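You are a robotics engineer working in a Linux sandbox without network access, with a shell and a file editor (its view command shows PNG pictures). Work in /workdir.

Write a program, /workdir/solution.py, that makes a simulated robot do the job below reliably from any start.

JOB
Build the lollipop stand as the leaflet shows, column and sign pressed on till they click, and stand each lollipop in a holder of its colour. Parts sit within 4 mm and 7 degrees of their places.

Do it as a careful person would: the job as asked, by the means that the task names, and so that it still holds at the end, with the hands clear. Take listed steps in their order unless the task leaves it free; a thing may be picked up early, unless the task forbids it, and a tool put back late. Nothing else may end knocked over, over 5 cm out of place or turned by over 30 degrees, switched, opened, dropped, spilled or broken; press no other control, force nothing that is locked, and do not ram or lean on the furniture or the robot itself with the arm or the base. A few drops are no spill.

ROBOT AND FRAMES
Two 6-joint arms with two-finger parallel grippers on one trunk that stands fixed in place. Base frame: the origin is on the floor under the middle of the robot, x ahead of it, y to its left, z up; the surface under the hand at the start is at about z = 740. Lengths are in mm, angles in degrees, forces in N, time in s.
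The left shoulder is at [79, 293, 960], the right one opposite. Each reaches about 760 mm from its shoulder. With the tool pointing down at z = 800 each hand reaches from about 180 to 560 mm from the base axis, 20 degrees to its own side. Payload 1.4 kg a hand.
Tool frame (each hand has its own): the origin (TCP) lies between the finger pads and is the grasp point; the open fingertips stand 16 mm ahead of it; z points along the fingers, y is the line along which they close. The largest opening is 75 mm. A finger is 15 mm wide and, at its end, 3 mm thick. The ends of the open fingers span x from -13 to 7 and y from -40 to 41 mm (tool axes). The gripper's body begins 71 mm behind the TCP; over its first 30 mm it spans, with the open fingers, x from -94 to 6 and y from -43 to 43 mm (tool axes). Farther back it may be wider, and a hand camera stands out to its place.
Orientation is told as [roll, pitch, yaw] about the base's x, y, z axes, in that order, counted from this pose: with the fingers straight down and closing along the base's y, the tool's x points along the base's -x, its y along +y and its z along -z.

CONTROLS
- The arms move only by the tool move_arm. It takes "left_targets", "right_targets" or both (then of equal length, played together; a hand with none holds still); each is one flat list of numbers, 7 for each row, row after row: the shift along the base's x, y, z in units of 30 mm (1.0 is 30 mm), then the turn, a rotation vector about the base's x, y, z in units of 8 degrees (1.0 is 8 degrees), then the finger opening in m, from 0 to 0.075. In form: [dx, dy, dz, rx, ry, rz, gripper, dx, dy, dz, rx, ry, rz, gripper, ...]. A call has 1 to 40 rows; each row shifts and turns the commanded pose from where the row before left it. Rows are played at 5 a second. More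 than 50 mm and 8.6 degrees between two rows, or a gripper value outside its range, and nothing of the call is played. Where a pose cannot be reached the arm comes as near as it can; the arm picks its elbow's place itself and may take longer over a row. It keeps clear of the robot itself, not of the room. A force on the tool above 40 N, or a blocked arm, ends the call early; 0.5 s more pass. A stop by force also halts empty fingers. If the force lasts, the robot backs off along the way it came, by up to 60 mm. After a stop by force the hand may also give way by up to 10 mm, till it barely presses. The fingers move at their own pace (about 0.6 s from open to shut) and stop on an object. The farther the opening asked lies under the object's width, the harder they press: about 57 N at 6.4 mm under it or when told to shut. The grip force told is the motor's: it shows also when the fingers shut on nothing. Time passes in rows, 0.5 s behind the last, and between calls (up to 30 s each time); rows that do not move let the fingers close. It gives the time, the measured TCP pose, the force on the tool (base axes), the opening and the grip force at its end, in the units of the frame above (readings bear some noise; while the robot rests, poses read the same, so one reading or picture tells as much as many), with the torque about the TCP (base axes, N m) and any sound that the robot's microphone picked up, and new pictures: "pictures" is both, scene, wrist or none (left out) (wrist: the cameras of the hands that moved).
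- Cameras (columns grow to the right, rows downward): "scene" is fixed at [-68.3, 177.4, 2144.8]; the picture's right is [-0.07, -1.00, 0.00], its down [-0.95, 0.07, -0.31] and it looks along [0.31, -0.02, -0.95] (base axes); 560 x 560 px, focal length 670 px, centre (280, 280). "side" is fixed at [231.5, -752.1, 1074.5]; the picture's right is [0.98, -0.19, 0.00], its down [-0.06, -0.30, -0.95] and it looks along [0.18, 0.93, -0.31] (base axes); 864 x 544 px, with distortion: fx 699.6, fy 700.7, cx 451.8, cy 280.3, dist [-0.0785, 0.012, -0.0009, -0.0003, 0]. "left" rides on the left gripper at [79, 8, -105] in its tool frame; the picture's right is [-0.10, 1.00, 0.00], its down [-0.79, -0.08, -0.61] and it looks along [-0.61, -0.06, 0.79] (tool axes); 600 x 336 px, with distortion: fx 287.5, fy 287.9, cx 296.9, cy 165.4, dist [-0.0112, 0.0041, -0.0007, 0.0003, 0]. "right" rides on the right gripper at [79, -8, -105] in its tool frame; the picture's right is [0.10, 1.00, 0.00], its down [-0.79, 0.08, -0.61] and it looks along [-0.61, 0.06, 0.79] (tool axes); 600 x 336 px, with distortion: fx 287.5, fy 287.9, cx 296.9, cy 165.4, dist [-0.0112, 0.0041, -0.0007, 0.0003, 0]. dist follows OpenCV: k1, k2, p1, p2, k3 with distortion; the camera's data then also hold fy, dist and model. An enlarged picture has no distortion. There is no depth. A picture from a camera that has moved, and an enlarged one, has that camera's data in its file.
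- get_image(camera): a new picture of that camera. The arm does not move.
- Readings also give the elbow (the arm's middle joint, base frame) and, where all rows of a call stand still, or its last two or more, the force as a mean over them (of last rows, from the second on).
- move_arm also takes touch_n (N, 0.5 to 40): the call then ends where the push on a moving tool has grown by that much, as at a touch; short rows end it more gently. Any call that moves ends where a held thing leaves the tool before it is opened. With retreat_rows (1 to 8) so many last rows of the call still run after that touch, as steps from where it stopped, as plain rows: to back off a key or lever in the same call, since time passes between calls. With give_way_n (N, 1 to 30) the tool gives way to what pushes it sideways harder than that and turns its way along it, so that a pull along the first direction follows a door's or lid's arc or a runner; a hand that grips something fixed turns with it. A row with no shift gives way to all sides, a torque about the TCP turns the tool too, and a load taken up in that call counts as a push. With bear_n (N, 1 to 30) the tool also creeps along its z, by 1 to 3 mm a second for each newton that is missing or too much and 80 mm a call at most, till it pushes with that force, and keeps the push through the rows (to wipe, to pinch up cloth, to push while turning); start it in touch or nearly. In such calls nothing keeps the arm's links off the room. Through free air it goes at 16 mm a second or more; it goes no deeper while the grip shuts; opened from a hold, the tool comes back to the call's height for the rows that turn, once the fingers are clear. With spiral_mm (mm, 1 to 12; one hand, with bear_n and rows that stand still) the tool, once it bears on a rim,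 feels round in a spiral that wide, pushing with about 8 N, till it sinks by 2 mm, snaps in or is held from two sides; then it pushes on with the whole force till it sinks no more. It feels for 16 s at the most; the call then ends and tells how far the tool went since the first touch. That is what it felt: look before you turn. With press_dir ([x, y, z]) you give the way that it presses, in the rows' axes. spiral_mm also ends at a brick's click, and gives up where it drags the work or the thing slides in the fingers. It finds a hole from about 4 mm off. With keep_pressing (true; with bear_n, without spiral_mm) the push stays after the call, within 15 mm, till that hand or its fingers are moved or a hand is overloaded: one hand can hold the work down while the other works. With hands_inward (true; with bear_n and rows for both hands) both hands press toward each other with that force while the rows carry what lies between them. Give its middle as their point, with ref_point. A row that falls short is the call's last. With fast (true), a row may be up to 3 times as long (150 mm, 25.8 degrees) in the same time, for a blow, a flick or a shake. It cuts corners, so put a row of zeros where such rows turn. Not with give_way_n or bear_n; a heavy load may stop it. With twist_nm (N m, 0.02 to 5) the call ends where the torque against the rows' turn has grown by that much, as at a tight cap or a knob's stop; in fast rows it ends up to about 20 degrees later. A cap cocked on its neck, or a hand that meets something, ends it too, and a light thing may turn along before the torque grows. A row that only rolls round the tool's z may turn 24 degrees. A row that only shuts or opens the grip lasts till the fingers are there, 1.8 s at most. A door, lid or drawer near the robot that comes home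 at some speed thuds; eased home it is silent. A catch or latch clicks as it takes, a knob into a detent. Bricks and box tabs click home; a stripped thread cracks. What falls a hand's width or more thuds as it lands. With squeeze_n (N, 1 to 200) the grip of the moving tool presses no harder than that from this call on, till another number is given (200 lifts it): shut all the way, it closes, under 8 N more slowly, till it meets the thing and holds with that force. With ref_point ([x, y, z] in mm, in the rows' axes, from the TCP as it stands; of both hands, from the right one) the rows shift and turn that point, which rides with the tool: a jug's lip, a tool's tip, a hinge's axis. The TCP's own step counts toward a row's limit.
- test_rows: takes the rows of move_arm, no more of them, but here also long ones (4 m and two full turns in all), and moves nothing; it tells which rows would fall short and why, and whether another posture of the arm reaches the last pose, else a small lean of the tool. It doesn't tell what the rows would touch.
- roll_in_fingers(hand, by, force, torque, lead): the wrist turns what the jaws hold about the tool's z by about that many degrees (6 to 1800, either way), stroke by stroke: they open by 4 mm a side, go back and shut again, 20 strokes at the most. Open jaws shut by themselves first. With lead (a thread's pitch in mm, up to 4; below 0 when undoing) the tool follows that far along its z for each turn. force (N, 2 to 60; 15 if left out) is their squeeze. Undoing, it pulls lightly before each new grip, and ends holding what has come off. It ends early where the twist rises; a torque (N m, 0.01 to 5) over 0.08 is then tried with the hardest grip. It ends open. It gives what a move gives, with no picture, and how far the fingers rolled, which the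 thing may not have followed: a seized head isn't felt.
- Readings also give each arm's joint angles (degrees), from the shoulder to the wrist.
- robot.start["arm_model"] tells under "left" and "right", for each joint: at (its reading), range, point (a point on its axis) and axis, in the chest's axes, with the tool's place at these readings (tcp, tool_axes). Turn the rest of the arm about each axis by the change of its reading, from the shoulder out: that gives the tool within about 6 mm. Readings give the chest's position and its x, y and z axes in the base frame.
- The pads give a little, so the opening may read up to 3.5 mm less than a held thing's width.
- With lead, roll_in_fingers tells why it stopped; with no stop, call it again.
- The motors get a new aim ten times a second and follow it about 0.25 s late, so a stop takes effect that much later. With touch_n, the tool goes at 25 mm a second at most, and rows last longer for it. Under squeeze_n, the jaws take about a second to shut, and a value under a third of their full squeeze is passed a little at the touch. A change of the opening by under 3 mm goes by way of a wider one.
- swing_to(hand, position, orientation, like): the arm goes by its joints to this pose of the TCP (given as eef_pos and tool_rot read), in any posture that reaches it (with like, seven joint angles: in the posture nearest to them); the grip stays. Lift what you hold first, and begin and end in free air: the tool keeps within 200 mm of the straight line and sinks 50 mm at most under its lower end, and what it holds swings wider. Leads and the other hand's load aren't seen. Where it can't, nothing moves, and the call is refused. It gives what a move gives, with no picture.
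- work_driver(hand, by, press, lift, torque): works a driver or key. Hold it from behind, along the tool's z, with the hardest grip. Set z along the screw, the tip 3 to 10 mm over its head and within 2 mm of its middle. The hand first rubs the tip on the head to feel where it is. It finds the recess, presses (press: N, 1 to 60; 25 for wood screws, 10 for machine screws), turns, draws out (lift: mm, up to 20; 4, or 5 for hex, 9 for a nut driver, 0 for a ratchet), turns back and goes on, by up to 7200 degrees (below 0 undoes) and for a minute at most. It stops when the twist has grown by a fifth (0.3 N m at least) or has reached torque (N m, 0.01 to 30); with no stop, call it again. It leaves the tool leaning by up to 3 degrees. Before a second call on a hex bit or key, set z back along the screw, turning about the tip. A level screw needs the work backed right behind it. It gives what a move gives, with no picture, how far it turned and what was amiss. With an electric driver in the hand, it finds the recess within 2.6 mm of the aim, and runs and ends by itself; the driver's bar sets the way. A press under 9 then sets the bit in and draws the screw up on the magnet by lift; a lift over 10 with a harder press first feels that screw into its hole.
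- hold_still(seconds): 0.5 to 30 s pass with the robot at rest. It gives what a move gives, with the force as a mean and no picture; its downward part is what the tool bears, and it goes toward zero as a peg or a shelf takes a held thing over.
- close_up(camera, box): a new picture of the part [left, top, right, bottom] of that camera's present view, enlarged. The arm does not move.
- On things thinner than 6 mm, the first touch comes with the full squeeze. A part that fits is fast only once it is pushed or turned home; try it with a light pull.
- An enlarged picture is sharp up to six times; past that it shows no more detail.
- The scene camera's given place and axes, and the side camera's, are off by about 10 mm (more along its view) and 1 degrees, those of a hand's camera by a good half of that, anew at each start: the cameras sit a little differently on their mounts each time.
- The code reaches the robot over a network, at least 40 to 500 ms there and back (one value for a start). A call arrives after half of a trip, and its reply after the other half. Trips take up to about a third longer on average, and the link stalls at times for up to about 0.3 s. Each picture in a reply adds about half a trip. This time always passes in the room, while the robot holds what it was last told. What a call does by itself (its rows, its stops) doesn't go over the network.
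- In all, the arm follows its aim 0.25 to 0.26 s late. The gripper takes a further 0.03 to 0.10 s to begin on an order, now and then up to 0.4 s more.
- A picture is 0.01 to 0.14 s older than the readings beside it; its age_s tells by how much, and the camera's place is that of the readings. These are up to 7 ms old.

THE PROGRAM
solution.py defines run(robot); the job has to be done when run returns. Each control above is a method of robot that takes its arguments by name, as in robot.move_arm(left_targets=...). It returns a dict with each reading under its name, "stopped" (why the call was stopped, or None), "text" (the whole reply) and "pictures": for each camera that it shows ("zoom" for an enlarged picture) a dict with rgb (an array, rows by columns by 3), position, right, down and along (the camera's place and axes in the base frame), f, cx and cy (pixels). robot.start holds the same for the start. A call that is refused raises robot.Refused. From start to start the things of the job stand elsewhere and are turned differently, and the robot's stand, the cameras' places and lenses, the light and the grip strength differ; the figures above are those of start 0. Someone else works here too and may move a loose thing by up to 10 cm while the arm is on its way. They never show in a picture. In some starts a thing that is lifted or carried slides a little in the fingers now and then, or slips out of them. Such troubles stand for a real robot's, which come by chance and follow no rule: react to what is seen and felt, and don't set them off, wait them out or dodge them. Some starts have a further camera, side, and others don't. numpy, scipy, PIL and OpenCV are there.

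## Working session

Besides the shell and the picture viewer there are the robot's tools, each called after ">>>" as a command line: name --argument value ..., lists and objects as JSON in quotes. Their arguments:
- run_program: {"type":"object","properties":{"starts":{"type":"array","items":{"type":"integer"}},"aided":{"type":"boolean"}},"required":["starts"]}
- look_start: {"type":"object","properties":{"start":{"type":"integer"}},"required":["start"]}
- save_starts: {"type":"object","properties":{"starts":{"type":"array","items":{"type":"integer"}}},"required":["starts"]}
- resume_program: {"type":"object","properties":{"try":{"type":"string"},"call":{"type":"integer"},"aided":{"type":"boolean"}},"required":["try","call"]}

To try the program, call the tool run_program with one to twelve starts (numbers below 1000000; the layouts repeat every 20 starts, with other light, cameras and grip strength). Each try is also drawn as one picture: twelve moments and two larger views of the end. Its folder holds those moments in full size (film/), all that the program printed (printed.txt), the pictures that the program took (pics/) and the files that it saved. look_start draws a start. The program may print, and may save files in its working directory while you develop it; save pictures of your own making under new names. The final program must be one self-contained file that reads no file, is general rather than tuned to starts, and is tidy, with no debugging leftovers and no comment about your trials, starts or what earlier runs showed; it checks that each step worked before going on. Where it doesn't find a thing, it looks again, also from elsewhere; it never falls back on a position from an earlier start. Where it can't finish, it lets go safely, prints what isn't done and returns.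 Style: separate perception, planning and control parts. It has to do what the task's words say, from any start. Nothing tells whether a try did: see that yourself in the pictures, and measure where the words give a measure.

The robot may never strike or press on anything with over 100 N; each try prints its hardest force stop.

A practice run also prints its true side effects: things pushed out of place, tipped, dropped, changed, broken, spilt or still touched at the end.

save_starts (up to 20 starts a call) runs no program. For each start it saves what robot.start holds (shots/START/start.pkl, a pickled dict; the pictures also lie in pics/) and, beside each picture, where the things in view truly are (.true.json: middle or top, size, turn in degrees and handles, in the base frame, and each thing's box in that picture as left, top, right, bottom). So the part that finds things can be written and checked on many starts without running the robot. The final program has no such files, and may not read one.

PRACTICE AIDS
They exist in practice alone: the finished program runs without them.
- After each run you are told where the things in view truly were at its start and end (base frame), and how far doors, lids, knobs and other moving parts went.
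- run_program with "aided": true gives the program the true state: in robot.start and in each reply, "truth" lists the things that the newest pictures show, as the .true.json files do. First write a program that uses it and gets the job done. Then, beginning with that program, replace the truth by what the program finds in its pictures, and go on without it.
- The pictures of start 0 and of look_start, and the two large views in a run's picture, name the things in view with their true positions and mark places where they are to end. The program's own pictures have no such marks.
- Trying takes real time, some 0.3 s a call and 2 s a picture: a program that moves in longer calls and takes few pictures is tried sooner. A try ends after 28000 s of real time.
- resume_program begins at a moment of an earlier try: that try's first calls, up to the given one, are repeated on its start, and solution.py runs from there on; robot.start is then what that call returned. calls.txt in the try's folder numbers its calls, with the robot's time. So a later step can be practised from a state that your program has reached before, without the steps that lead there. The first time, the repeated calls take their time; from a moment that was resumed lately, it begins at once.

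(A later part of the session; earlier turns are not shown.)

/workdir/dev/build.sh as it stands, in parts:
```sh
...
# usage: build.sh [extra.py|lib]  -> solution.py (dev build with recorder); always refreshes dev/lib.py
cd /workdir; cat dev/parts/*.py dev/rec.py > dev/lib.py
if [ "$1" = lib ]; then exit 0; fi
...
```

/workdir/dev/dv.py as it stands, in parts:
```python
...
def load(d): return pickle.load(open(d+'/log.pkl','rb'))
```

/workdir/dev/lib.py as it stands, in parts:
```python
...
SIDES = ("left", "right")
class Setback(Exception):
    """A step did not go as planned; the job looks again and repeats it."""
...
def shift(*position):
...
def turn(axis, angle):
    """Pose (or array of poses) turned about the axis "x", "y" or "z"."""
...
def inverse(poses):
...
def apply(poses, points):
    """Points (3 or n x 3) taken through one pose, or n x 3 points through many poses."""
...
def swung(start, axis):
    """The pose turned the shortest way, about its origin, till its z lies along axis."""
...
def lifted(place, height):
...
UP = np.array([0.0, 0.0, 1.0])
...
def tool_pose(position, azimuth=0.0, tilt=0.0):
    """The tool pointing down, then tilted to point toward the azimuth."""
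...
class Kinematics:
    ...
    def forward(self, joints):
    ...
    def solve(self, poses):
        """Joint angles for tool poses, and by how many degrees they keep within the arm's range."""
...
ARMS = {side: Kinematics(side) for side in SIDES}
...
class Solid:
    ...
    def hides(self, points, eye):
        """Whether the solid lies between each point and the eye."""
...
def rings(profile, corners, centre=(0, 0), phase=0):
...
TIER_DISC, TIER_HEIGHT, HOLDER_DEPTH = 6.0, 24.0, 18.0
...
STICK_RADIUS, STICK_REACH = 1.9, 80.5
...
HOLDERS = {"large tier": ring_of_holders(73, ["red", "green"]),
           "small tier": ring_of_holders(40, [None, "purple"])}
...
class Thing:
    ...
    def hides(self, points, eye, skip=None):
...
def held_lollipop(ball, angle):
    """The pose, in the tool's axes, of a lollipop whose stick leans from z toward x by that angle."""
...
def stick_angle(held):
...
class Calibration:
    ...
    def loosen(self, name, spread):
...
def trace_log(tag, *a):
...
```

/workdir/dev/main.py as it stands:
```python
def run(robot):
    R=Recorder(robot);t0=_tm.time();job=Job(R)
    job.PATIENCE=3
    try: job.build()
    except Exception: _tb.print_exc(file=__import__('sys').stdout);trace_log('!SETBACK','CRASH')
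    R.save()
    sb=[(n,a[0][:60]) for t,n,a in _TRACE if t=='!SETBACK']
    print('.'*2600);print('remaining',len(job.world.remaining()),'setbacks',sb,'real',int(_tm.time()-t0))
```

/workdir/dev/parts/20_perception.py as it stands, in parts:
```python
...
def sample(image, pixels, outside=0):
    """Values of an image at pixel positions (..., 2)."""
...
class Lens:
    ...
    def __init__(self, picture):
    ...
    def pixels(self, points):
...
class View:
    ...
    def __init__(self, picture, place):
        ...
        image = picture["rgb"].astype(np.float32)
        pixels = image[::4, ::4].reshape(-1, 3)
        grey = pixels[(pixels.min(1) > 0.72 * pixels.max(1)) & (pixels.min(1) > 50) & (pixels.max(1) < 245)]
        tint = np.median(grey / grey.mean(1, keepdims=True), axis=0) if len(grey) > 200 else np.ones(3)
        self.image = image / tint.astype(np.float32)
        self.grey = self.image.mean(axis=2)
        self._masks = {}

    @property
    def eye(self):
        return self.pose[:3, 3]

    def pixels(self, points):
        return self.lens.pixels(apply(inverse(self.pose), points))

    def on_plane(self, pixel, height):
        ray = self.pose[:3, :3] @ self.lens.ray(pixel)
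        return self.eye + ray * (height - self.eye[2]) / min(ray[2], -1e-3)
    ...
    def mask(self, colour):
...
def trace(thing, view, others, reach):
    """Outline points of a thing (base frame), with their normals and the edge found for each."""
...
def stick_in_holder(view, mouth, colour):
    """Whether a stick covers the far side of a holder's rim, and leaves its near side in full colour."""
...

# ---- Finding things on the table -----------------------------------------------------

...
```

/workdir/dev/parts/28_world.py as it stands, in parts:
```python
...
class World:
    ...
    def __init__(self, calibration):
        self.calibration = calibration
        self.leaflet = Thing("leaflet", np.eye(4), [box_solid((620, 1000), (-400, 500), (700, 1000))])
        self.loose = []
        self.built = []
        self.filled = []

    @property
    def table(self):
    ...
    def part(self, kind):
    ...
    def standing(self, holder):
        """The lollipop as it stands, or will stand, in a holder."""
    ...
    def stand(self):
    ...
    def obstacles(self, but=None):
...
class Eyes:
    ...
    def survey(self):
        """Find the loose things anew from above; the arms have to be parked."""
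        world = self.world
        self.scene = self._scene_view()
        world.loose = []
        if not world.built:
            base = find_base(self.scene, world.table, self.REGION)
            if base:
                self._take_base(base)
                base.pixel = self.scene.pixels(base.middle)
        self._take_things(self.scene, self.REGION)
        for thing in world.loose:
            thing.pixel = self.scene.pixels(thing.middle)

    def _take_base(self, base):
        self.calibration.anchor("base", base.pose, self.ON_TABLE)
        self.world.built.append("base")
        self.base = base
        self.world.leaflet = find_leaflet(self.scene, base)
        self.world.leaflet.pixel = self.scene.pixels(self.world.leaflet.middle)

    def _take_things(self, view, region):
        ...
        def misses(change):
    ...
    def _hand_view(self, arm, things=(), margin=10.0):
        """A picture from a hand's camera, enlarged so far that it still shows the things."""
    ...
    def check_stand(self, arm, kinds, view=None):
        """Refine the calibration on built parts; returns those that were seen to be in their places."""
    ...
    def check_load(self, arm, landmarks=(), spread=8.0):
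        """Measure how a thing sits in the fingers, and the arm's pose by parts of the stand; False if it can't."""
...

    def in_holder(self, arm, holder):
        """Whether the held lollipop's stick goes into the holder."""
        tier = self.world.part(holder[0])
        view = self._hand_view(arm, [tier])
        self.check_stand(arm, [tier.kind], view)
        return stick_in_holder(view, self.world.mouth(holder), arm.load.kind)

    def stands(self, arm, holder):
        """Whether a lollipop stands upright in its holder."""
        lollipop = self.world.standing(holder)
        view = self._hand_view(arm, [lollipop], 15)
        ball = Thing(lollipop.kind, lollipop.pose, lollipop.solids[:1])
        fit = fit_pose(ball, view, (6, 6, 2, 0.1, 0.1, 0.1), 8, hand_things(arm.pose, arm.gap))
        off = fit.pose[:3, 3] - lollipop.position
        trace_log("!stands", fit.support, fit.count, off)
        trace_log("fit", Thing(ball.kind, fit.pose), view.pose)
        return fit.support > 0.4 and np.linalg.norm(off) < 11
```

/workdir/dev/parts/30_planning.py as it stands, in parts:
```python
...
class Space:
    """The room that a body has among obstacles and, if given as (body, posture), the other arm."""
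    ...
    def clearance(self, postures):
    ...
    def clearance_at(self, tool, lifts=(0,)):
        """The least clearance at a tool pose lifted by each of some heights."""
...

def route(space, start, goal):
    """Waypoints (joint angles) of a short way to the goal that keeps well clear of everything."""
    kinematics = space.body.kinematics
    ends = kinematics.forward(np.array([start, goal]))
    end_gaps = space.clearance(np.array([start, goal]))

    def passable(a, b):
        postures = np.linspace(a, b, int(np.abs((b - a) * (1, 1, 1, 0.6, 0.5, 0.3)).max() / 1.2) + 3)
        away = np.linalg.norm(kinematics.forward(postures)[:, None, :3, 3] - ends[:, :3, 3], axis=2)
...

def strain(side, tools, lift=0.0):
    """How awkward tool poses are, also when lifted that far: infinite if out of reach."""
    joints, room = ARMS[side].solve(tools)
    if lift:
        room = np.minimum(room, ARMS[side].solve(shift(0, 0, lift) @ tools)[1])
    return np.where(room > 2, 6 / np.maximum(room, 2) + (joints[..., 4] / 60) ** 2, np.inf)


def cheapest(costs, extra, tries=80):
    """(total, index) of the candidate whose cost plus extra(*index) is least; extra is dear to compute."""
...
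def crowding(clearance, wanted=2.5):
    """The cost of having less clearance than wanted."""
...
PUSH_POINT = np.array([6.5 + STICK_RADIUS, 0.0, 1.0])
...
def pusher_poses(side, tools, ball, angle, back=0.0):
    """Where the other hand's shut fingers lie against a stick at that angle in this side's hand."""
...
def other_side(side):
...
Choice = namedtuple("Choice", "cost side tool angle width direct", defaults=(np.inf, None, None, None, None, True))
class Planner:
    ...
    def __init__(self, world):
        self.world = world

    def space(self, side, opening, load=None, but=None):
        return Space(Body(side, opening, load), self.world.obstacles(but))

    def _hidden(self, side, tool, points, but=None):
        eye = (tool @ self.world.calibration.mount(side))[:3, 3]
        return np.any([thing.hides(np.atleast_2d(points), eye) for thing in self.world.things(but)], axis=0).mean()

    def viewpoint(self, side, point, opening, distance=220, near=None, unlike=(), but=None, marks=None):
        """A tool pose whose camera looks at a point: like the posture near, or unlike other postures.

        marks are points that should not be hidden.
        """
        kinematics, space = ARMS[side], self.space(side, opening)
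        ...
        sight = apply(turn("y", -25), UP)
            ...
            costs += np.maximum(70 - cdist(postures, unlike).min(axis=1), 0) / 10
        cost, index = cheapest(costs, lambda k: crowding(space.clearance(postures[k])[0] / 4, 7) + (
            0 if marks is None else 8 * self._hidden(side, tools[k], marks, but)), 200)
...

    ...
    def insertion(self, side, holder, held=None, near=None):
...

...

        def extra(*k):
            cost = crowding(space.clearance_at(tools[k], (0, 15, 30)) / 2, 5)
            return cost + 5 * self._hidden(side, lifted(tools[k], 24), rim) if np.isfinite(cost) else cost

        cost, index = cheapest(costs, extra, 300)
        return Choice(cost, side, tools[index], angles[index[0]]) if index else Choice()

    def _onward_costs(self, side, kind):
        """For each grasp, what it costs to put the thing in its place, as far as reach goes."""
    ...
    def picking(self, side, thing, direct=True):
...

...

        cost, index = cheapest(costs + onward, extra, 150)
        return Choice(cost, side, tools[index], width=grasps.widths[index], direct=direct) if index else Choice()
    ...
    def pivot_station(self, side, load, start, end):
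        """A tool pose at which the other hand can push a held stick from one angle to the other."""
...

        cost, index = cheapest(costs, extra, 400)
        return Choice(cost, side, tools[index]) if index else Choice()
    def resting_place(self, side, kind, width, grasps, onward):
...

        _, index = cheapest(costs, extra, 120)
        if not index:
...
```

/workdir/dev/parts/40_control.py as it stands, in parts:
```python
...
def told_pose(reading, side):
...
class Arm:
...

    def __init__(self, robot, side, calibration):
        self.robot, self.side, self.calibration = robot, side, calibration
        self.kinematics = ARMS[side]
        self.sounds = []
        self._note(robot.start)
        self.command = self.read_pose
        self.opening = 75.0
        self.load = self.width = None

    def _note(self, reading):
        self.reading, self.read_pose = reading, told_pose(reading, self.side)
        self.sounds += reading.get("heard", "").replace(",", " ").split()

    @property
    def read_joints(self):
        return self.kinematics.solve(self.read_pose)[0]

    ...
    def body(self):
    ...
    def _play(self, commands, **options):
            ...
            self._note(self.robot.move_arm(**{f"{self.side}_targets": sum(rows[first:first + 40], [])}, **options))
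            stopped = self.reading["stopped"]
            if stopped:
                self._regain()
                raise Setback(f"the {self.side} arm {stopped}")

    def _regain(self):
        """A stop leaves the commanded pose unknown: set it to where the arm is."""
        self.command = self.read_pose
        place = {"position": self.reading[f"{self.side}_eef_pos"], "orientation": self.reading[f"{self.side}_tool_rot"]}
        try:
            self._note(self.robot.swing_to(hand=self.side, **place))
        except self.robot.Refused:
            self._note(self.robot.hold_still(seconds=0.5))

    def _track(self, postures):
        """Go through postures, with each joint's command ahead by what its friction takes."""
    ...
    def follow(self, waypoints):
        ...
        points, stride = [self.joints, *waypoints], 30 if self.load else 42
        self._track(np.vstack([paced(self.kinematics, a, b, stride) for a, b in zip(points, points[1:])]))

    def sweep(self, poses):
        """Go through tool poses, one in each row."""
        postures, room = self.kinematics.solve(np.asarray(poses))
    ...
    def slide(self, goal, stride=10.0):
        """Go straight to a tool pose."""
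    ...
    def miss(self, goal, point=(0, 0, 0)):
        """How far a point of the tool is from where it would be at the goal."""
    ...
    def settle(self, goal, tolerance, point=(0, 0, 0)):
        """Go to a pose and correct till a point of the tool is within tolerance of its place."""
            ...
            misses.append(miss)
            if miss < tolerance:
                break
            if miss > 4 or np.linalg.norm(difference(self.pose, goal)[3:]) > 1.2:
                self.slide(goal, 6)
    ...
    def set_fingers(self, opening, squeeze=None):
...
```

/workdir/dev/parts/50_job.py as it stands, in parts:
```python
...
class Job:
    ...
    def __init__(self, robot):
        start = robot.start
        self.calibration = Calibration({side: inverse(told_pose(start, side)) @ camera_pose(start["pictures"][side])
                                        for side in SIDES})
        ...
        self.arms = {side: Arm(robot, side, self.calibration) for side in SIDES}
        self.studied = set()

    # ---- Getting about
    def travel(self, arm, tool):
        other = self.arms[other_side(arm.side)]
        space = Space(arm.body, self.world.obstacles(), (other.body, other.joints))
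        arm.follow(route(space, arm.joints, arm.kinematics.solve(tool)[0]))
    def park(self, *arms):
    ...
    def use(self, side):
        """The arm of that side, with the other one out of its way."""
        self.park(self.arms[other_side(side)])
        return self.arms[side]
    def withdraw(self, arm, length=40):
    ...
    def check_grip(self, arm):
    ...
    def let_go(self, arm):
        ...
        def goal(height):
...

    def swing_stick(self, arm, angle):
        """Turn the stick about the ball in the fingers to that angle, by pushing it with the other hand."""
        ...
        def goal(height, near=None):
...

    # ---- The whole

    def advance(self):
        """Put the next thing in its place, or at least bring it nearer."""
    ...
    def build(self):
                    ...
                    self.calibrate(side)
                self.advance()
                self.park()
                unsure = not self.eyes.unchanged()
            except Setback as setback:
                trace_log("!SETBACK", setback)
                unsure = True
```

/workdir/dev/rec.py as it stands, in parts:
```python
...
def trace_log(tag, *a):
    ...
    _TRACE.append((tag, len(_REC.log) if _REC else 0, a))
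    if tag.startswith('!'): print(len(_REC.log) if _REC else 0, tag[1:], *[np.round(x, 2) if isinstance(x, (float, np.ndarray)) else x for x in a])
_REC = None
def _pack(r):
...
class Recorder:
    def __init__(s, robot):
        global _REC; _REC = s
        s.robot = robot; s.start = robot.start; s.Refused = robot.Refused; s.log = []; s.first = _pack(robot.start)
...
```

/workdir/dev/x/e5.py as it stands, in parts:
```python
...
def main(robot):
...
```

```bash
cd /workdir
python - <<'EOF'
def sub(p,old,new):
    s=open(p).read();assert s.count(old)==1,(p,old,s.count(old));open(p,'w').write(s.replace(old,new))
def cut(p,a,b,new):
    s=open(p).read();i=s.index(a);j=s.index(b,i) if b else len(s);open(p,'w').write(s[:i]+new+s[j:])
C='dev/parts/40_control.py'
cut(C,"    def __init__(self, robot, side, calibration):","    @property\n    def read_joints",'''    def __init__(self, robot, side, calibration):
        self.robot, self.side, self.calibration = robot, side, calibration
        self.kinematics = ARMS[side]
        self.reading = robot.start
        self.command = self.read_pose = told_pose(robot.start, side)
        self.command_known = True
        self.opening = 75.0
        self.load = self.width = self.partner = None
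        self.sounds = []

    def _note(self, reading):
        for arm in (self, self.partner):
            arm.reading, arm.read_pose = reading, told_pose(reading, arm.side)
        self.sounds += reading.get("heard", "").replace(",", " ").split()

''')
cut(C,"            stopped = self.reading","    def _track",'''            stopped = self.reading["stopped"]
            if stopped:
                self.command, self.command_known = self.read_pose, False
                raise Setback(f"the {self.side} arm {stopped}")

    def _reset_command(self):
        """A stop leaves the commanded pose unknown; in free air it can be set anew."""
        place = {"position": self.reading[f"{self.side}_eef_pos"], "orientation": self.reading[f"{self.side}_tool_rot"]}
        self.command, self.command_known = told_pose(self.reading, self.side), True
        self._note(self.robot.swing_to(hand=self.side, **place))

''')
sub(C,"for a, b in zip(points, points[1:])]))\n","for a, b in zip(points, points[1:])]))\n        if not self.command_known:\n            self._reset_command()\n")
sub(C,"            if miss < tolerance:\n                break\n","            if miss < tolerance or (len(misses) > 3 and min(misses[-3:]) > 4):\n                break\n")

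P='dev/parts/30_planning.py'
cut(P,"def route(space, start, goal):","def strain(",'''def detours(kinematics, start, goal, thorough):
    """Postures through which a way from start to goal may lead."""
    ends = kinematics.forward(np.array([start, goal]))
    moves = [UP * height for height in (35, 80, 150)]
    if thorough:
        moves += [*rings([(60, 5)], 8), (120, 0, 20), (120, 0, 100)]
    vias = [shift(*move) @ end for end in ends for move in moves] + [end @ shift(0, 0, -60) for end in ends]
    for yaw in np.linspace(start[0], goal[0], 3):
        vias += [tool_pose(kinematics.root + apply(turn("z", yaw), (out, 0, up)), yaw, tilt)
                 for out, up, tilt in ((260, 30, 0), (200, 110, 20), (330, 190, 45))]
    postures, room = kinematics.solve(np.array(vias))
    scatter = np.random.default_rng(0).normal(size=(40 * thorough, 6)) * (25, 20, 20, 25, 25, 25)
    scattered = np.linspace(start, goal, len(scatter)) + scatter - (0, 15, 0, 0, 0, 0)
    return np.vstack([postures[room > 2], np.clip(scattered, kinematics.LOW + (0, 50, 20, 5, 5, 5), kinematics.HIGH - 5)])


def shortest_path(nodes, passable):
    """The nodes of the shortest path from the first to the second, or None; steps are tested only as needed."""
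    lengths, checked = cdist(nodes, nodes) + 15, set()
    for _ in range(700):
        costs, before = dijkstra(lengths, indices=0, return_predecessors=True)
        if np.isinf(costs[1]):
            break
        path = [1]
        while path[0] != 0:
            path.insert(0, before[path[0]])
        for a, b in sorted(set(zip(path, path[1:])) - checked, key=min):
            if not passable(nodes[a], nodes[b]):
                lengths[a, b] = lengths[b, a] = 0
                break
            checked.add((a, b))
        else:
            return list(nodes[path[1:]])
    return None


def route(space, start, goal):
    """Waypoints (joint angles) of a short way to the goal that keeps well clear of everything."""
    kinematics = space.body.kinematics
    ends = kinematics.forward(np.array([start, goal]))[:, :3, 3]
    end_gaps = space.clearance(np.array([start, goal]))
    for thorough, growth, margin in ((False, 0.2, 25), (True, 0.2, 25), (True, 0.06, 12)):

        def passable(a, b):
            postures = np.linspace(a, b, int(np.abs((b - a) * (1, 1, 1, 0.6, 0.5, 0.3)).max() / 1.2) + 3)
            away = np.linalg.norm(kinematics.forward(postures)[:, None, :3, 3] - ends, axis=2)
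            needed = np.minimum((end_gaps - 2 + growth * np.maximum(away - 15, 0)).min(axis=1), margin)
            return all((space.clearance(postures[k::4]) >= needed[k::4]).all() for k in (2, 0, 1, 3)[:len(needed)])

        path = shortest_path(np.vstack([start, goal, detours(kinematics, start, goal, thorough)]), passable)
        if path:
            return path
    raise Setback("there is no clear way for the arm")


''')
sub(P,"for k in (2, 0, 1, 3)[:len(needed)])","for k in (2, 0, 1, 3)[:len(needed)])")
sub(P,"        self.world = world\n\n    def space(",'''        self.world = world
        self.attempt = 0

    def _varied(self, costs):
        """Costs with an arbitrary extra once a step has failed, so that it is not repeated in just the same way."""
        return costs + np.random.default_rng(self.attempt).random(costs.shape) * min(self.attempt, 3)

    def space(''')
sub(P,"cheapest(costs, lambda k: crowding(space.clearance(postures[k])[0] / 4, 7)","cheapest(self._varied(costs), lambda k: crowding(space.clearance(postures[k])[0] / 4, 7)")
sub(P,"cost, index = cheapest(costs + onward, extra, 150)","cost, index = cheapest(self._varied(costs + onward), extra, 150)")
sub(P,"cost, index = cheapest(costs, extra, 400)","cost, index = cheapest(self._varied(costs), extra, 400)")
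sub(P,"_, index = cheapest(costs, extra, 120)","_, index = cheapest(self._varied(costs), extra, 120)")
cut(P,"            cost = crowding(space.clearance_at(tools[k], (0, 15, 30)) / 2, 5)","        return Choice(cost, side, tools[index], angles",'''            cost = crowding(space.clearance_at(tools[k], (0, 15, 30)) / 2, 5)
            if np.isfinite(cost):
                cost += 5 * self._hidden(side, lifted(tools[k], 24), rim) + 2 * self._hidden(side, tools[k], rim)
            return cost

        cost, index = cheapest(self._varied(costs) if near is None else costs, extra, 300)
''')

V='dev/parts/20_perception.py'
sub(V,"# ---- Finding things on the table ---",'''def ball_cover(view, lollipop):
    """How much of a standing lollipop's ball, upright or leaning a little, shows its colour in a picture."""
    centres = apply(lollipop.pose, rings([(0, 0), (3.5, 0), (7, 0)], 8))
    disc = rings([(radius, 0) for radius in (3, 6, 8.5, 10.5)], 12) @ swung(np.eye(4), view.eye - centres[0])[:3, :3].T
    return sample(view.mask(lollipop.kind), view.pixels(centres[:, None] + disc)).mean(axis=1).max()


# ---- Finding things on the table ---''')
W='dev/parts/28_world.py'
cut(W,"    def in_holder(self, arm, holder):",None,'''    def in_holder(self, arm, holder):
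        """Whether the held lollipop's stick goes into the holder, as far as that can be seen."""
        tier = self.world.part(holder[0])
        view = self._hand_view(arm, [tier])
        self.check_stand(arm, [tier.kind], view)
        mouth = self.world.mouth(holder)
        rim = mouth + rings([(7, 1)], 8)
        return any(thing.hides(rim, view.eye).any() for thing in self.world.stand()) \\
            or stick_in_holder(view, mouth, arm.load.kind)

    def stands(self, arm, holder):
        """Whether a lollipop stands in its holder."""
        lollipop = self.world.standing(holder)
        view = self._hand_view(arm, [lollipop], 15)
        trace_log("!stands", ball_cover(view, lollipop))
        trace_log("fit", lollipop, view.pose)
        return ball_cover(view, lollipop) > 0.4
''')
sub(W,"        self._take_things(self.scene, self.REGION)\n","        self._review_holders(self.scene)\n        self._take_things(self.scene, self.REGION)\n")
sub(W,"    def _take_base(self, base):",'''    def _review_holders(self, view):
        """Put right which holders are taken, where a picture shows it plainly."""
        world = self.world
        for holder in [(tier, k) for tier in HOLDERS if tier in world.built for k in range(len(HOLDERS[tier]))]:
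            lollipop = world.standing(holder)
            cover, spots = ball_cover(view, lollipop), lollipop.position + rings([(0, 15), (13, 8)], 6)
            hidden = any(thing.hides(spots, view.eye).any() for thing in world.stand())
            trace_log("!review", holder, holder in world.filled, cover, hidden)
            if holder in world.filled and not hidden and cover < 0.15:
                world.filled.remove(holder)
            elif holder in world.doubted and cover > 0.7:
                world.filled.append(holder)
        world.doubted = []

    def _take_base(self, base):''')
sub(W,"        self.filled = []\n","        self.filled = []\n        self.doubted = []\n")

J='dev/parts/50_job.py'
sub(J,"        self.studied = set()\n",'''        for side, arm in self.arms.items():
            arm.partner = self.arms[other_side(side)]
        self.studied = set()
        self.overshoot = dict.fromkeys(SIDES, 1.0)
''')
sub(J,"        other = self.arms[other_side(arm.side)]\n        space = Space(arm.body, self.world.obstacles(), (other.body, other.joints))","        space = Space(arm.body, self.world.obstacles(), (arm.partner.body, arm.partner.joints))")
sub(J,"self.park(self.arms[other_side(side)])","self.park(self.arms[side].partner)")
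cut(J,"    def swing_stick(self, arm, angle):","    # ---- The whole",'''    def push_stick(self, arm, start, end):
        """Sweep the other hand's shut fingers round the held ball, from one angle till they stand at the other."""
        helper, holding, ball = arm.partner, arm.pose, arm.load.position

        def pushers(angles, backs):
            return [pusher_poses(arm.side, holding, ball, angle, back) for angle in angles for back in backs]

        if np.linalg.norm(helper.miss(pushers([start], [55])[0])) > 25:
            self.travel(helper, pushers([start], [55])[0])
        aim, left, path = start, start - end + 4, pushers([start], [55, 40, 25, 10, 0, 0])
        for _ in range(6):
            helper.sweep(path + pushers(np.linspace(aim, aim - left, int(left / 6) + 2)[1:], [0]))
            touch = apply(inverse(arm.pose) @ helper.pose, PUSH_POINT) - ball
            aim, left, path = aim - left, np.degrees(np.arctan2(touch[0], touch[2])) - end, []
            trace_log("!push", aim, left)
            if left < 2 or aim - left < end - 35:
                break
        arm.load.pose = held_lollipop(ball, end + left)
        clear = end + left + 14
        helper.sweep(pushers(np.linspace(aim, clear, 6)[1:], [0]) + pushers([clear], [15, 35, 55]))

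    def swing_stick(self, arm, angle):
        """Turn the stick about the ball in the fingers to that angle, by pushing it with the other hand."""
        start = stick_angle(arm.load.pose) + 18
        station = self.planner.pivot_station(arm.side, arm.load, start, angle).tool
        if station is None:
            raise Setback("there is no room to turn the lollipop")
        self.travel(arm, station)
        arm.partner.set_fingers(0)
        for _ in range(3):
            self.check_grip(arm)
            self.push_stick(arm, start, angle - self.overshoot[arm.side])
            seen = self.eyes.check_load(arm, spread=14)
            excess = stick_angle(arm.load.pose) - angle if seen else 10
            self.overshoot[arm.side] = np.clip(self.overshoot[arm.side] + 0.7 * excess, -5, 20)
            trace_log("!swung", angle, excess)
            if excess < 4:
                break
            start = angle + excess + 16
        self.park(arm.partner)

    def stand_lollipop(self, arm, holder):
        """Bring a held lollipop's stick over its holder, lower it in, and let go."""
        kind, world, tier = arm.load.kind, self.world, holder[0]

        def insertion(*held):
            choice = self.planner.insertion(arm.side, holder, *held)
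            if choice.side is None:
                raise Setback(f"the {kind} lollipop can't be brought to its holder as it is held")
            return choice

        def raised(tool, height):
            return shift(*height * (tool @ arm.load.pose)[:3, 2]) @ tool

        self.swing_stick(arm, insertion().angle)
        self.travel(arm, lifted(raised(insertion(arm.load.pose).tool, HOLDER_DEPTH + 7), 2))
        for _ in range(10):
            self.check_grip(arm)
            seen = self.eyes.check_load(arm, [tier], 10)
            down, tip = insertion(arm.load.pose, arm.pose).tool, apply(arm.load.pose, (0, 0, -STICK_REACH))
            over, dipped = raised(down, HOLDER_DEPTH + 4), raised(down, HOLDER_DEPTH - 8)
            if seen and np.linalg.norm(arm.miss(over, tip)) < 5:
                arm.settle(over, 1.1, tip)
                arm.slide(dipped, 2.5)
                trace_log("!dip", arm.miss(dipped, tip))
                if arm.miss(dipped, tip)[2] < 3.5 and np.linalg.norm(arm.miss(dipped, tip)) < 6:
                    arm.slide(lifted(down, 1), 3.5)
                    trace_log("!down", arm.miss(down, tip))
                    if arm.miss(down, tip)[2] < 6 and self.eyes.in_holder(arm, holder):
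                        break
            arm.slide(raised(down, HOLDER_DEPTH + 5), 5)
        else:
            raise Setback(f"the {kind} lollipop does not go into its holder")
        self.let_go(arm)
        world.filled.append(holder)
        self.calibration.loosen(tier, (0.3, 0.3, 0.05, 0.05, 0.05, 0.6))
        self.withdraw(arm)
        if not self.eyes.stands(arm, holder):
            world.doubted.append(world.filled.pop())
            raise Setback(f"the {kind} lollipop does not stand in its holder")

''')
sub(J,"            except Setback as setback:\n                trace_log(\"!SETBACK\", setback)\n                unsure = True\n","            except (Setback, self.robot.Refused) as setback:\n                trace_log(\"!SETBACK\", setback)\n                self.planner.attempt += 1\n                unsure = True\n")
sub(J,"        start = robot.start\n","        self.robot, start = robot, robot.start\n")
sub(J,"                self.advance()\n","                self.advance()\n                self.planner.attempt = 0\n")
EOF
dev/build.sh dev/main.py; sed -n 1,60p dev/x/p1.py
```

```text
import sys; sys.path.insert(0,'/workdir/dev')
from dv import *
B=pickle.load(open('dev/bases.pkl','rb'))
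def truth(s):
    T={}
    for f in glob.glob(f'shots/{s}/pics/*.true.json'):
        for t in json.load(open(f))['things']: T[(t['name'],tuple(t['centre']))]=t
    return true_things(T.values())
def setup(s):
    st=pickle.load(open(f'shots/{s}/start.pkl','rb'))
    cal=Calibration({side: inverse(told_pose(st, side)) @ camera_pose(st["pictures"][side]) for side in SIDES})
    w=World(cal);w.loose=truth(s)
    if s in B:
        b=B[s][0];b=np.array([round((b[0]-30)/50)*50+30,round((b[1]-20)/50)*50+20,740]);lp=B[s][1]
    else:
        best=max(((min(t.distance(np.array([[x,y,750.]]),np.zeros(1),300)[0] for t in w.loose),x,y) for x in(380,430,480,530) for y in(-30,20,70,120,170)));b=np.array([best[1],best[2],740]);lp=shift(b[0]+210,b[1],740)
    cal.anchor('base',shift(*b),Eyes.ON_TABLE);w.built.append('base')
    width, back, top = 210, 149, 257
    sheet = np.array([(0, -width, 0), (0, width, 0), (back, width, top), (back, -width, top)], float)
    w.leaflet=Thing('leaflet',lp,[Solid([*sheet, (230, -width, 0), (230, width, 0)])],doubt=5.)
    return cal,w,Planner(w)
if __name__=='__main__':
  for s in map(int,sys.argv[1:]):
    cal,w,P=setup(s);out=[];t0=time.time()
    n=0
    while w.remaining() and n<30:
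        n+=1
        kind=w.remaining()[0]
        if not any(t.kind==kind for t in w.loose):
            out.append(f'[no {kind}]')
            if kind in LOLLIPOPS: w.filled.append(w.free_holders(kind)[0])
            else: cal.anchor(kind,w.seat(kind),Eyes.ON_TABLE);w.built.append(kind)
            continue
        if kind in LOLLIPOPS: th,holder,on=P.next_lollipop(kind)
        else: th=next(t for t in w.loose if t.kind==kind);holder=None;on=dict.fromkeys(SIDES,0.)
        c=P.fetching(th,on);tag=kind[0].upper() if kind in LOLLIPOPS else kind
        if c.side is None:
            out.append(f'[FAIL {kind} {th.position[:2].round()} on={on}]');w.loose.remove(th)
            if holder: w.filled.append(holder)
            else: cal.anchor(kind,w.seat(kind),Eyes.ON_TABLE);w.built.append(kind)
            continue
        w.loose.remove(th);held=inverse(c.tool)@th.pose
        if not c.direct:
            try:
                if kind in LOLLIPOPS:
                    rest=resting_pose(kind,(0,0),0,0);gr=[(rest,inverse(held))]
                else: gr=[(np.eye(4),inverse(held))]
                tool,rest=P.resting_place(c.side,kind,c.width,gr,on);w.loose.append(Thing(kind,rest,doubt=2.))
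                out.append(f'{tag}~{c.side[0]}{c.cost:.0f}{th.position[:2].round()}>{rest[:2,3].round()}')
            except Setback as e: out.append(f'[FAIL rest {kind}]')
            continue
        if holder:
            ins=P.insertion(c.side,holder);pv=P.pivot_station(c.side,Thing(kind,held),stick_angle(held)+18,ins.angle)
            out.append(f'{tag}{c.side[0]}{c.cost-ins.cost:.1f}+{ins.cost:.1f}a{ins.angle:.0f}p{pv.cost:.1f}');w.filled.append(holder)
        else:
            out.append(f'{tag} {c.side[0]}{c.cost:.1f}w{c.width}');cal.anchor(kind,w.seat(kind),Eyes.ON_TABLE);w.built.append(kind)
    print(s,w.part('base').position[:2],f'{time.time()-t0:.0f}s',' '.join(out),flush=True)
```

>>> run_program --starts '[0,6,19,3]' --aided true

```text
start 0: the program ran to its end; ended at 1260 s after 616 calls; force stops 0; side effects: none; picture: runs/014_start0/film.png
truly, at the start (base frame, mm): large stand tier middle [467.0, 355.0, 752.0], turned -90.0 degrees; small stand tier middle [464.0, -91.0, 752.0], turned 174.0 degrees; cherry lollipop middle [341.0, -138.0, 748.0], turned -92.0 degrees; apple lollipop middle [266.0, 191.0, 748.0], turned -76.0 degrees; cherry lollipop middle [316.0, 525.0, 748.0], turned -82.0 degrees; apple lollipop middle [268.0, 605.0, 748.0], turned -78.0 degrees; cherry lollipop middle [272.0, 70.0, 748.0], turned -118.0 degrees; apple lollipop middle [274.0, 471.0, 748.0], turned -91.0 degrees; cherry lollipop middle [312.0, -197.0, 748.0], turned -91.0 degrees; apple lollipop middle [350.0, -271.0, 748.0], turned -74.0 degrees; grape lollipop middle [304.0, -73.0, 748.0], turned -87.0 degrees; grape lollipop middle [291.0, 338.0, 748.0], turned -56.0 degrees; grape lollipop middle [335.0, -20.0, 748.0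], turned -87.0 degrees; grape lollipop middle [263.0, 417.0, 748.0], turned -81.0 degrees; stand column middle [429.0, 482.0, 806.0], turned 46.0 degrees; stand sign middle [588.0, -174.0, 802.0], turned 106.0 degrees
truly, at the end (base frame, mm): large stand tier middle [435.0, 170.0, 768.0], turned -90.0 degrees; small stand tier middle [435.0, 170.0, 882.0], turned 178.0 degrees; cherry lollipop middle [432.0, 96.0, 808.0], turned -11.0 degrees; apple lollipop middle [381.0, 219.0, 808.0], turned -81.0 degrees; cherry lollipop middle [505.0, 168.0, 808.0], turned -111.0 degrees; apple lollipop middle [484.0, 222.0, 808.0], turned -131.0 degrees; cherry lollipop middle [432.0, 241.0, 808.0], turned -81.0 degrees; apple lollipop middle [483.0, 117.0, 808.0], turned -111.0 degrees; cherry lollipop middle [359.0, 169.0, 808.0], turned -21.0 degrees; apple lollipop middle [382.0, 116.0, 808.0], turned -2.0 degrees; grape lollipop middle [404.0, 198.0, 922.0], turned -102.0 degrees; grape lollipop middle [462.0, 195.0, 922.0], turned -103.0 degrees; grape lollipop middle [407.0, 146.0, 922.0], turned -107.0 degrees; grape lollipop middle [462.0, 138.0, 922.0], turned -93.0 degrees; stand column middle [435.0, 170.0, 846.0], turned -1.0 degrees; stand sign middle [297.0, 243.0, 802.0], turned -180.0 degrees
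....................................................................................................................................................................................................................................................................................................................................................................................................................................................................................................................................................................................................................................................................................................................................................................................................................................................................................................................................................................................................................................................................................................................................................................................................................................................................................................................................................................................................................................................................................................................................................................................................................................................................................................................................................................................................................................................................................................................................................................................................................................................................................................................................................................................................................................................................................................................................................................................................................................
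remaining 1 setbacks [(590, 'the right arm does not get to its pose'), (606, 'the sign is not where it was'), (616, 'the sign is not where it was')] real 1100

start 6: the program ran to its end; ended at 1496 s after 734 calls; force stops 0; side effects: none; picture: runs/014_start6/film.png
truly, at the start (base frame, mm): large stand tier middle [455.0, 192.0, 752.0], turned -170.0 degrees; small stand tier middle [484.0, -229.0, 752.0], turned 143.0 degrees; cherry lollipop middle [336.0, -345.0, 748.0], turned -91.0 degrees; apple lollipop middle [278.0, 100.0, 748.0], turned -95.0 degrees; cherry lollipop middle [239.0, 327.0, 748.0], turned -100.0 degrees; apple lollipop middle [384.0, 415.0, 748.0], turned -60.0 degrees; cherry lollipop middle [207.0, -133.0, 748.0], turned -59.0 degrees; apple lollipop middle [249.0, 267.0, 748.0], turned -80.0 degrees; cherry lollipop middle [204.0, -342.0, 748.0], turned -96.0 degrees; apple lollipop middle [375.0, -478.0, 748.0], turned -101.0 degrees; grape lollipop middle [275.0, -273.0, 748.0], turned -99.0 degrees; grape lollipop middle [235.0, 160.0, 748.0], turned -87.0 degrees; grape lollipop middle [252.0, -216.0, 748.0], turned -79.0 degrees; grape lollipop middle [276.0, 210.0, 748.0], turned -87.0 degrees; stand column middle [365.0, 340.0, 806.0], turned -82.0 degrees; stand sign middle [197.0, -550.0, 802.0], turned 114.0 degrees
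truly, at the end (base frame, mm): large stand tier middle [385.0, -30.0, 768.0], turned 90.0 degrees; small stand tier middle [385.0, -30.0, 882.0], turned 89.0 degrees; cherry lollipop middle [385.0, -99.0, 808.0], turned -70.0 degrees; apple lollipop middle [331.0, -84.0, 808.0], turned 168.0 degrees; cherry lollipop middle [382.0, 45.0, 808.0], turned -121.0 degrees; apple lollipop middle [331.0, 22.0, 808.0], turned -71.0 degrees; cherry lollipop middle [309.0, -28.0, 808.0], turned -21.0 degrees; apple lollipop middle [433.0, 22.0, 808.0], turned -132.0 degrees; cherry lollipop middle [455.0, -32.0, 808.0], turned -71.0 degrees; apple lollipop middle [434.0, -83.0, 808.0], turned -51.0 degrees; grape lollipop middle [353.0, -60.0, 922.0], turned -51.0 degrees; grape lollipop middle [355.0, -1.0, 922.0], turned -81.0 degrees; grape lollipop middle [410.0, -57.0, 922.0], turned -52.0 degrees; grape lollipop middle [415.0, 1.0, 922.0], turned -121.0 degrees; stand column middle [385.0, -30.0, 846.0], turned 179.0 degrees; stand sign middle [197.0, -550.0, 802.0], turned 114.0 degrees
...............................................................................................................................................................................................................................................................................................................................................................................................................................................................................................................................................................................................................................................................................................................................................................................................................................................................................................................................................................................................................................................................................................................................................................................................................................................................................................................................................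...........................................................................................................................................................................................................................................................................................................................................................................................................................................................................................................................................................................................................................................................................................................................................................................................................................................................................................................................
remaining 1 setbacks [(529, 'the purple lollipop does not go into its holder'), (618, 'the purple lollipop does not go into its holder'), (667, 'the left arm does not get to its pose'), (714, 'the sign is not where it was'), (724, 'the sign is not where it was'), (734, 'the sign is not where it was')] real 1321

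start 19: the program ran to its end; ended at 735 s after 385 calls; force stops 0; side effects: w pop1 is still touched; picture: runs/014_start19/film.png
truly, at the start (base frame, mm): large stand tier middle [444.0, 253.0, 752.0], turned -80.0 degrees; small stand tier middle [461.0, -148.0, 752.0], turned 33.0 degrees; cherry lollipop middle [285.0, -274.0, 748.0], turned -98.0 degrees; apple lollipop middle [272.0, 158.0, 748.0], turned -90.0 degrees; cherry lollipop middle [335.0, 381.0, 748.0], turned -89.0 degrees; apple lollipop middle [346.0, 485.0, 748.0], turned -122.0 degrees; cherry lollipop middle [212.0, -18.0, 748.0], turned -108.0 degrees; apple lollipop middle [255.0, 325.0, 748.0], turned -95.0 degrees; cherry lollipop middle [256.0, -336.0, 748.0], turned -79.0 degrees; apple lollipop middle [217.0, -416.0, 748.0], turned -114.0 degrees; grape lollipop middle [223.0, -208.0, 748.0], turned -82.0 degrees; grape lollipop middle [246.0, 209.0, 748.0], turned -92.0 degrees; grape lollipop middle [290.0, -108.0, 748.0], turned -70.0 degrees; grape lollipop middle [269.0, 270.0, 748.0], turned -93.0 degrees; stand column middle [225.0, 525.0, 806.0], turned 143.0 degrees; stand sign middle [410.0, -294.0, 802.0], turned -55.0 degrees
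truly, at the end (base frame, mm): large stand tier middle [385.0, 20.0, 768.0], turned -91.0 degrees; small stand tier middle [461.0, -148.0, 752.0], turned 33.0 degrees; cherry lollipop middle [382.0, -52.0, 808.0], turned -60.0 degrees; apple lollipop middle [443.0, 70.0, 831.0], turned -80.0 degrees; cherry lollipop middle [383.0, 92.0, 808.0], turned -111.0 degrees; apple lollipop middle [346.0, 485.0, 748.0], turned -122.0 degrees; cherry lollipop middle [310.0, 18.0, 808.0], turned -170.0 degrees; apple lollipop middle [255.0, 325.0, 748.0], turned -95.0 degrees; cherry lollipop middle [457.0, 21.0, 808.0], turned -20.0 degrees; apple lollipop middle [217.0, -416.0, 748.0], turned -114.0 degrees; grape lollipop middle [223.0, -208.0, 748.0], turned -82.0 degrees; grape lollipop middle [246.0, 209.0, 748.0], turned -92.0 degrees; grape lollipop middle [290.0, -108.0, 748.0], turned -70.0 degrees; grape lollipop middle [269.0, 270.0, 748.0], turned -93.0 degrees; stand column middle [385.0, 20.0, 846.0], turned 89.0 degrees; stand sign middle [410.0, -294.0, 802.0], turned -54.0 degrees
..........................................................................................................................................................................................................................................................................................................................................................................................................................................................................................................................................................................................................................................................................................................................................................................................................................................................................................................................................................................................................................................................................................................................................................................................................................................................................................................................................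........................................................................................................................................................................................................................................................................................................................................................................................................................................................................................................................................................................................................................................................................................................................................................................................................................................................................................................................................................................................................................
remaining 10 setbacks [(179, 'the red is not where it was'), (314, 'the right arm does not get to its pose'), (334, 'the right arm does not get to its pose'), (385, 'the green lollipop does not go into its holder')] real 651

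start 3: the program ran to its end; ended at 1027 s after 547 calls; force stops 0; side effects: w pop small is still touched; picture: runs/014_start3/film.png
truly, at the start (base frame, mm): large stand tier middle [553.0, 335.0, 752.0], turned 178.0 degrees; small stand tier middle [577.0, -103.0, 752.0], turned -142.0 degrees; cherry lollipop middle [379.0, -188.0, 748.0], turned -98.0 degrees; apple lollipop middle [341.0, 147.0, 748.0], turned -82.0 degrees; cherry lollipop middle [393.0, 475.0, 748.0], turned -92.0 degrees; apple lollipop middle [408.0, 583.0, 748.0], turned -125.0 degrees; cherry lollipop middle [311.0, 38.0, 748.0], turned -67.0 degrees; apple lollipop middle [364.0, 422.0, 748.0], turned -98.0 degrees; cherry lollipop middle [347.0, -256.0, 748.0], turned -94.0 degrees; apple lollipop middle [407.0, -353.0, 748.0], turned -84.0 degrees; grape lollipop middle [404.0, -112.0, 748.0], turned -89.0 degrees; grape lollipop middle [328.0, 301.0, 748.0], turned -80.0 degrees; grape lollipop middle [420.0, -29.0, 748.0], turned -81.0 degrees; grape lollipop middle [374.0, 373.0, 748.0], turned -89.0 degrees; stand column middle [560.0, 488.0, 806.0], turned 78.0 degrees; stand sign middle [594.0, -329.0, 802.0], turned -152.0 degrees
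truly, at the end (base frame, mm): large stand tier middle [484.0, 125.0, 768.0], turned -176.0 degrees; small stand tier middle [488.0, 119.0, 924.0], turned -90.0 degrees; cherry lollipop middle [487.0, 54.0, 808.0], turned -46.0 degrees; apple lollipop middle [538.0, 77.0, 808.0], turned -158.0 degrees; cherry lollipop middle [475.0, 198.0, 808.0], turned -88.0 degrees; apple lollipop middle [535.0, 179.0, 808.0], turned -71.0 degrees; cherry lollipop middle [553.0, 130.0, 808.0], turned -108.0 degrees; apple lollipop middle [426.0, 173.0, 808.0], turned -116.0 degrees; cherry lollipop middle [408.0, 123.0, 808.0], turned -26.0 degrees; apple lollipop middle [437.0, 67.0, 808.0], turned -36.0 degrees; grape lollipop middle [404.0, -112.0, 748.0], turned -89.0 degrees; grape lollipop middle [328.0, 301.0, 748.0], turned -80.0 degrees; grape lollipop middle [420.0, -29.0, 748.0], turned -81.0 degrees; grape lollipop middle [374.0, 373.0, 748.0], turned -89.0 degrees; stand column middle [484.0, 125.0, 846.0], turned 94.0 degrees; stand sign middle [594.0, -329.0, 802.0], turned -152.0 degrees
........................................................................................................................................................................................................................................................................................................................................................................................................................................................................................................................................................................................................................................................................................................................................................................................................................................................................................................................................................................................................................................................................................................................................................................................................................................................................................................................................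...............................................................................................................................................................................................................................................................................................................................................................................................................................................................................................................................................................................................................................................................................................................................................................................................................................................................................................................................................................................................................................................
remaining 6 setbacks [(413, 'the right arm stopped in row 3 (right hand): the arm was blo'), (483, 'the small tier does not go onto its post'), (547, 'the small tier does not go onto its post')] real 916
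```

```bash
cd /workdir; python - <<'EOF'
s=open('dev/rec.py').read()
s=s.replace("for x in a])\n_REC","for x in a], file=_OUT or __import__('sys').stdout, flush=True)\n_OUT = None\n_REC").replace("global _REC; _REC = s","global _REC, _OUT; _REC = s; _OUT = open('trace.txt', 'w')")
open('dev/rec.py','w').write(s)
s=open('dev/main.py').read()
s=s.replace("print('.'*2600);","")
open('dev/main.py','w').write(s)
EOF
cat > dev/pr.sh <<'EOF'
#!/bin/bash
# pr.sh run from to : trace lines
f=/workdir/runs/$1/trace.txt; [ -f $f ] || f=/workdir/runs/$1/printed.txt
grep -vE "^[0-9]+ (observe|review|band)" $f | awk -v a=$2 -v b=$3 '$1+0>=a && $1+0<=b' | sed -E 's/np.float64\(([0-9]+\.[0-9])[0-9]*\)/\1/g; s/ +/ /g; s/([0-9]\.[0-9][0-9])[0-9]+/\1/g' | cut -c1-${4:-150}
EOF
chmod +x dev/pr.sh; dev/pr.sh 014_start0 565 616; python dev/tr.py 014_start0 584 591 | cut -c1-170; echo; dev/pr.sh 014_start6 700 734;  python dev/ov.py 014_start0 3 583 606 616
```

```text
565 ==== next sign [ 594.92 -168.51 740. ] None {'left': 0.0, 'right': 0.0}
568 measure sign 0.8 144 [-4.3 0.9 -3.15]
570 measure sign 0.79 179 [-3.29 -0.3 -1.31]
580 settle [4.48 4.09 3.72 2.33 1.61 2.44 3.88 3.89 1.05]
581 closed 44.3 [73.18 1.1 69.99 1. ]
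583 held 0.72 141 [ 1.97 -0.55 0.44 2.61 5.17 -3.01]
585 held 0.73 153 [ 0.88 -0.59 0.16 -0.37 -0.44 0.49]
585 stand small tier 0.72 28
587 held 0.75 155 [-0.28 0.1 -0.04 0.01 0.07 0.42]
587 stand small tier 0.0 0
590 settle [26.87 26.12 26.16 26.06]
590 SETBACK the right arm does not get to its pose
591 held 0.73 148 [-0.3 0.14 0. 0.13 0.18 -0.11]
601 ==== next sign [297.55 246.48 739.68] None {'left': 0.0, 'right': 0.0}
604 measure sign 0.81 114 [-3.12 -2.18 0.08]
606 measure sign 0.72 177 [ 0.12 0.06 -0.72]
606 SETBACK the sign is not where it was
612 ==== next sign [297.09 246.18 739.81] None {'left': 0.0, 'right': 0.0}
614 measure sign 0.82 134 [-1.77 -3.37 -1.47]
616 measure sign 0.69 175 [-0.29 3.07 -0.53]
616 SETBACK the sign is not where it was
584 move_ r [433.6, 69.2, 1009.8] 44.3 [1.7, 1.4, -1.9]   [('stand sign', [437.0, 80.0, 975.0], -179.0, 5)]
585 close       []
586 move_ r [434.9, 135.1, 1007.9] 44.3 [-8.2, -12.4, -1.1]   [('apple lolli', [484.0, 222.0, 808.0], -131.0, 3), ('grape lolli', [461.0, 138.0, 922.0], -93.0, 5), ('stan
587 close       []
588 move_ r [435.1, 135.1, 1008.9] 44.3 [1.3, -3.3, 4.0]   [('stand sign', [439.0, 143.0, 973.0], 179.0, 1)]
589 move_ r [435.2, 135.2, 1008.7] 44.3 [3.1, -0.6, 6.8]   [('grape lolli', [462.0, 138.0, 922.0], -93.0, 5)]
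590 move_ r [435.5, 135.5, 1007.9] 44.3 [-0.9, -4.8, 5.7]   [('apple lolli', [382.0, 116.0, 808.0], -2.0, 4), ('grape lolli', [403.0, 141.0, 922.0], -103.0, 5), ('stand s
591 close       [('stand sign', [439.0, 143.0, 972.0], 178.0, 1)]

701 settle [4.08 2.84 1.24 0.86]
702 dip [-0.89 0.23 -1.14]
703 down [-0.63 1. -0.92]
704 stand small tier 0.95 324
704 mouth 0.81 0.00
707 stands 0.85
709 ==== next sign [ 202.78 -553.65 736.96] None {'left': 0.0, 'right': 0.0}
712 measure sign 0.84 134 [2.99 0.37 0.82]
714 measure sign 0.71 177 [-1.75 0.57 0.66]
714 SETBACK the sign is not where it was
720 ==== next sign [ 204.12 -553.28 736.9 ] None {'left': 0.0, 'right': 0.0}
722 measure sign 0.9 124 [1.58 1.84 0.95]
724 measure sign 0.72 180 [-1.62 -0.25 0.86]
724 SETBACK the sign is not where it was
730 ==== next sign [ 204.84 -552.98 736.92] None {'left': 0.0, 'right': 0.0}
732 measure sign 0.82 132 [0.31 0.29 0.44]
734 measure sign 0.65 161 [-2.48 0.27 0.35]
734 SETBACK the sign is not where it was
```

```bash
cd /workdir; python dev/ov.py 014_start0 2 568 570 585 587 606 616;  python dev/tr.py 014_start0 571 581 | cut -c1-120
```

```text
571 move_ r [587.3, -172.6, 868.8] 66.5 [-2.9, -1.9, -1.1]   []
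572 move_ r [589.0, -171.3, 835.1] 66.5 [2.4, 0.6, 3.6]   []
573 move_ r [588.3, -172.2, 833.3] 66.5 [-0.3, 0.4, -0.3]   []
574 move_ r [587.5, -171.9, 832.5] 66.5 [5.2, 0.2, -1.2]   []
575 move_ r [586.3, -172.3, 833.5] 66.5 [4.3, 1.7, -1.0]   []
576 move_ r [585.9, -171.8, 837.1] 66.5 [7.6, 1.9, -3.1]   []
577 move_ r [582.5, -173.3, 834.7] 66.5 [6.4, 3.2, -2.1]   []
578 move_ r [587.8, -172.2, 839.2] 66.5 [-7.7, -3.4, 0.3]   []
579 move_ r [587.6, -171.2, 839.3] 66.5 [-1.4, -1.7, 1.7]   []
580 move_ r [583.9, -171.5, 835.5] 66.5 [-5.4, -1.5, 2.4]   []
581 move_ r [584.3, -172.8, 835.7] 44.3 [-0.9, 0.1, 2.2]   [('stand sign', [588.0, -173.0, 802.0], 106.0, 0)]
```

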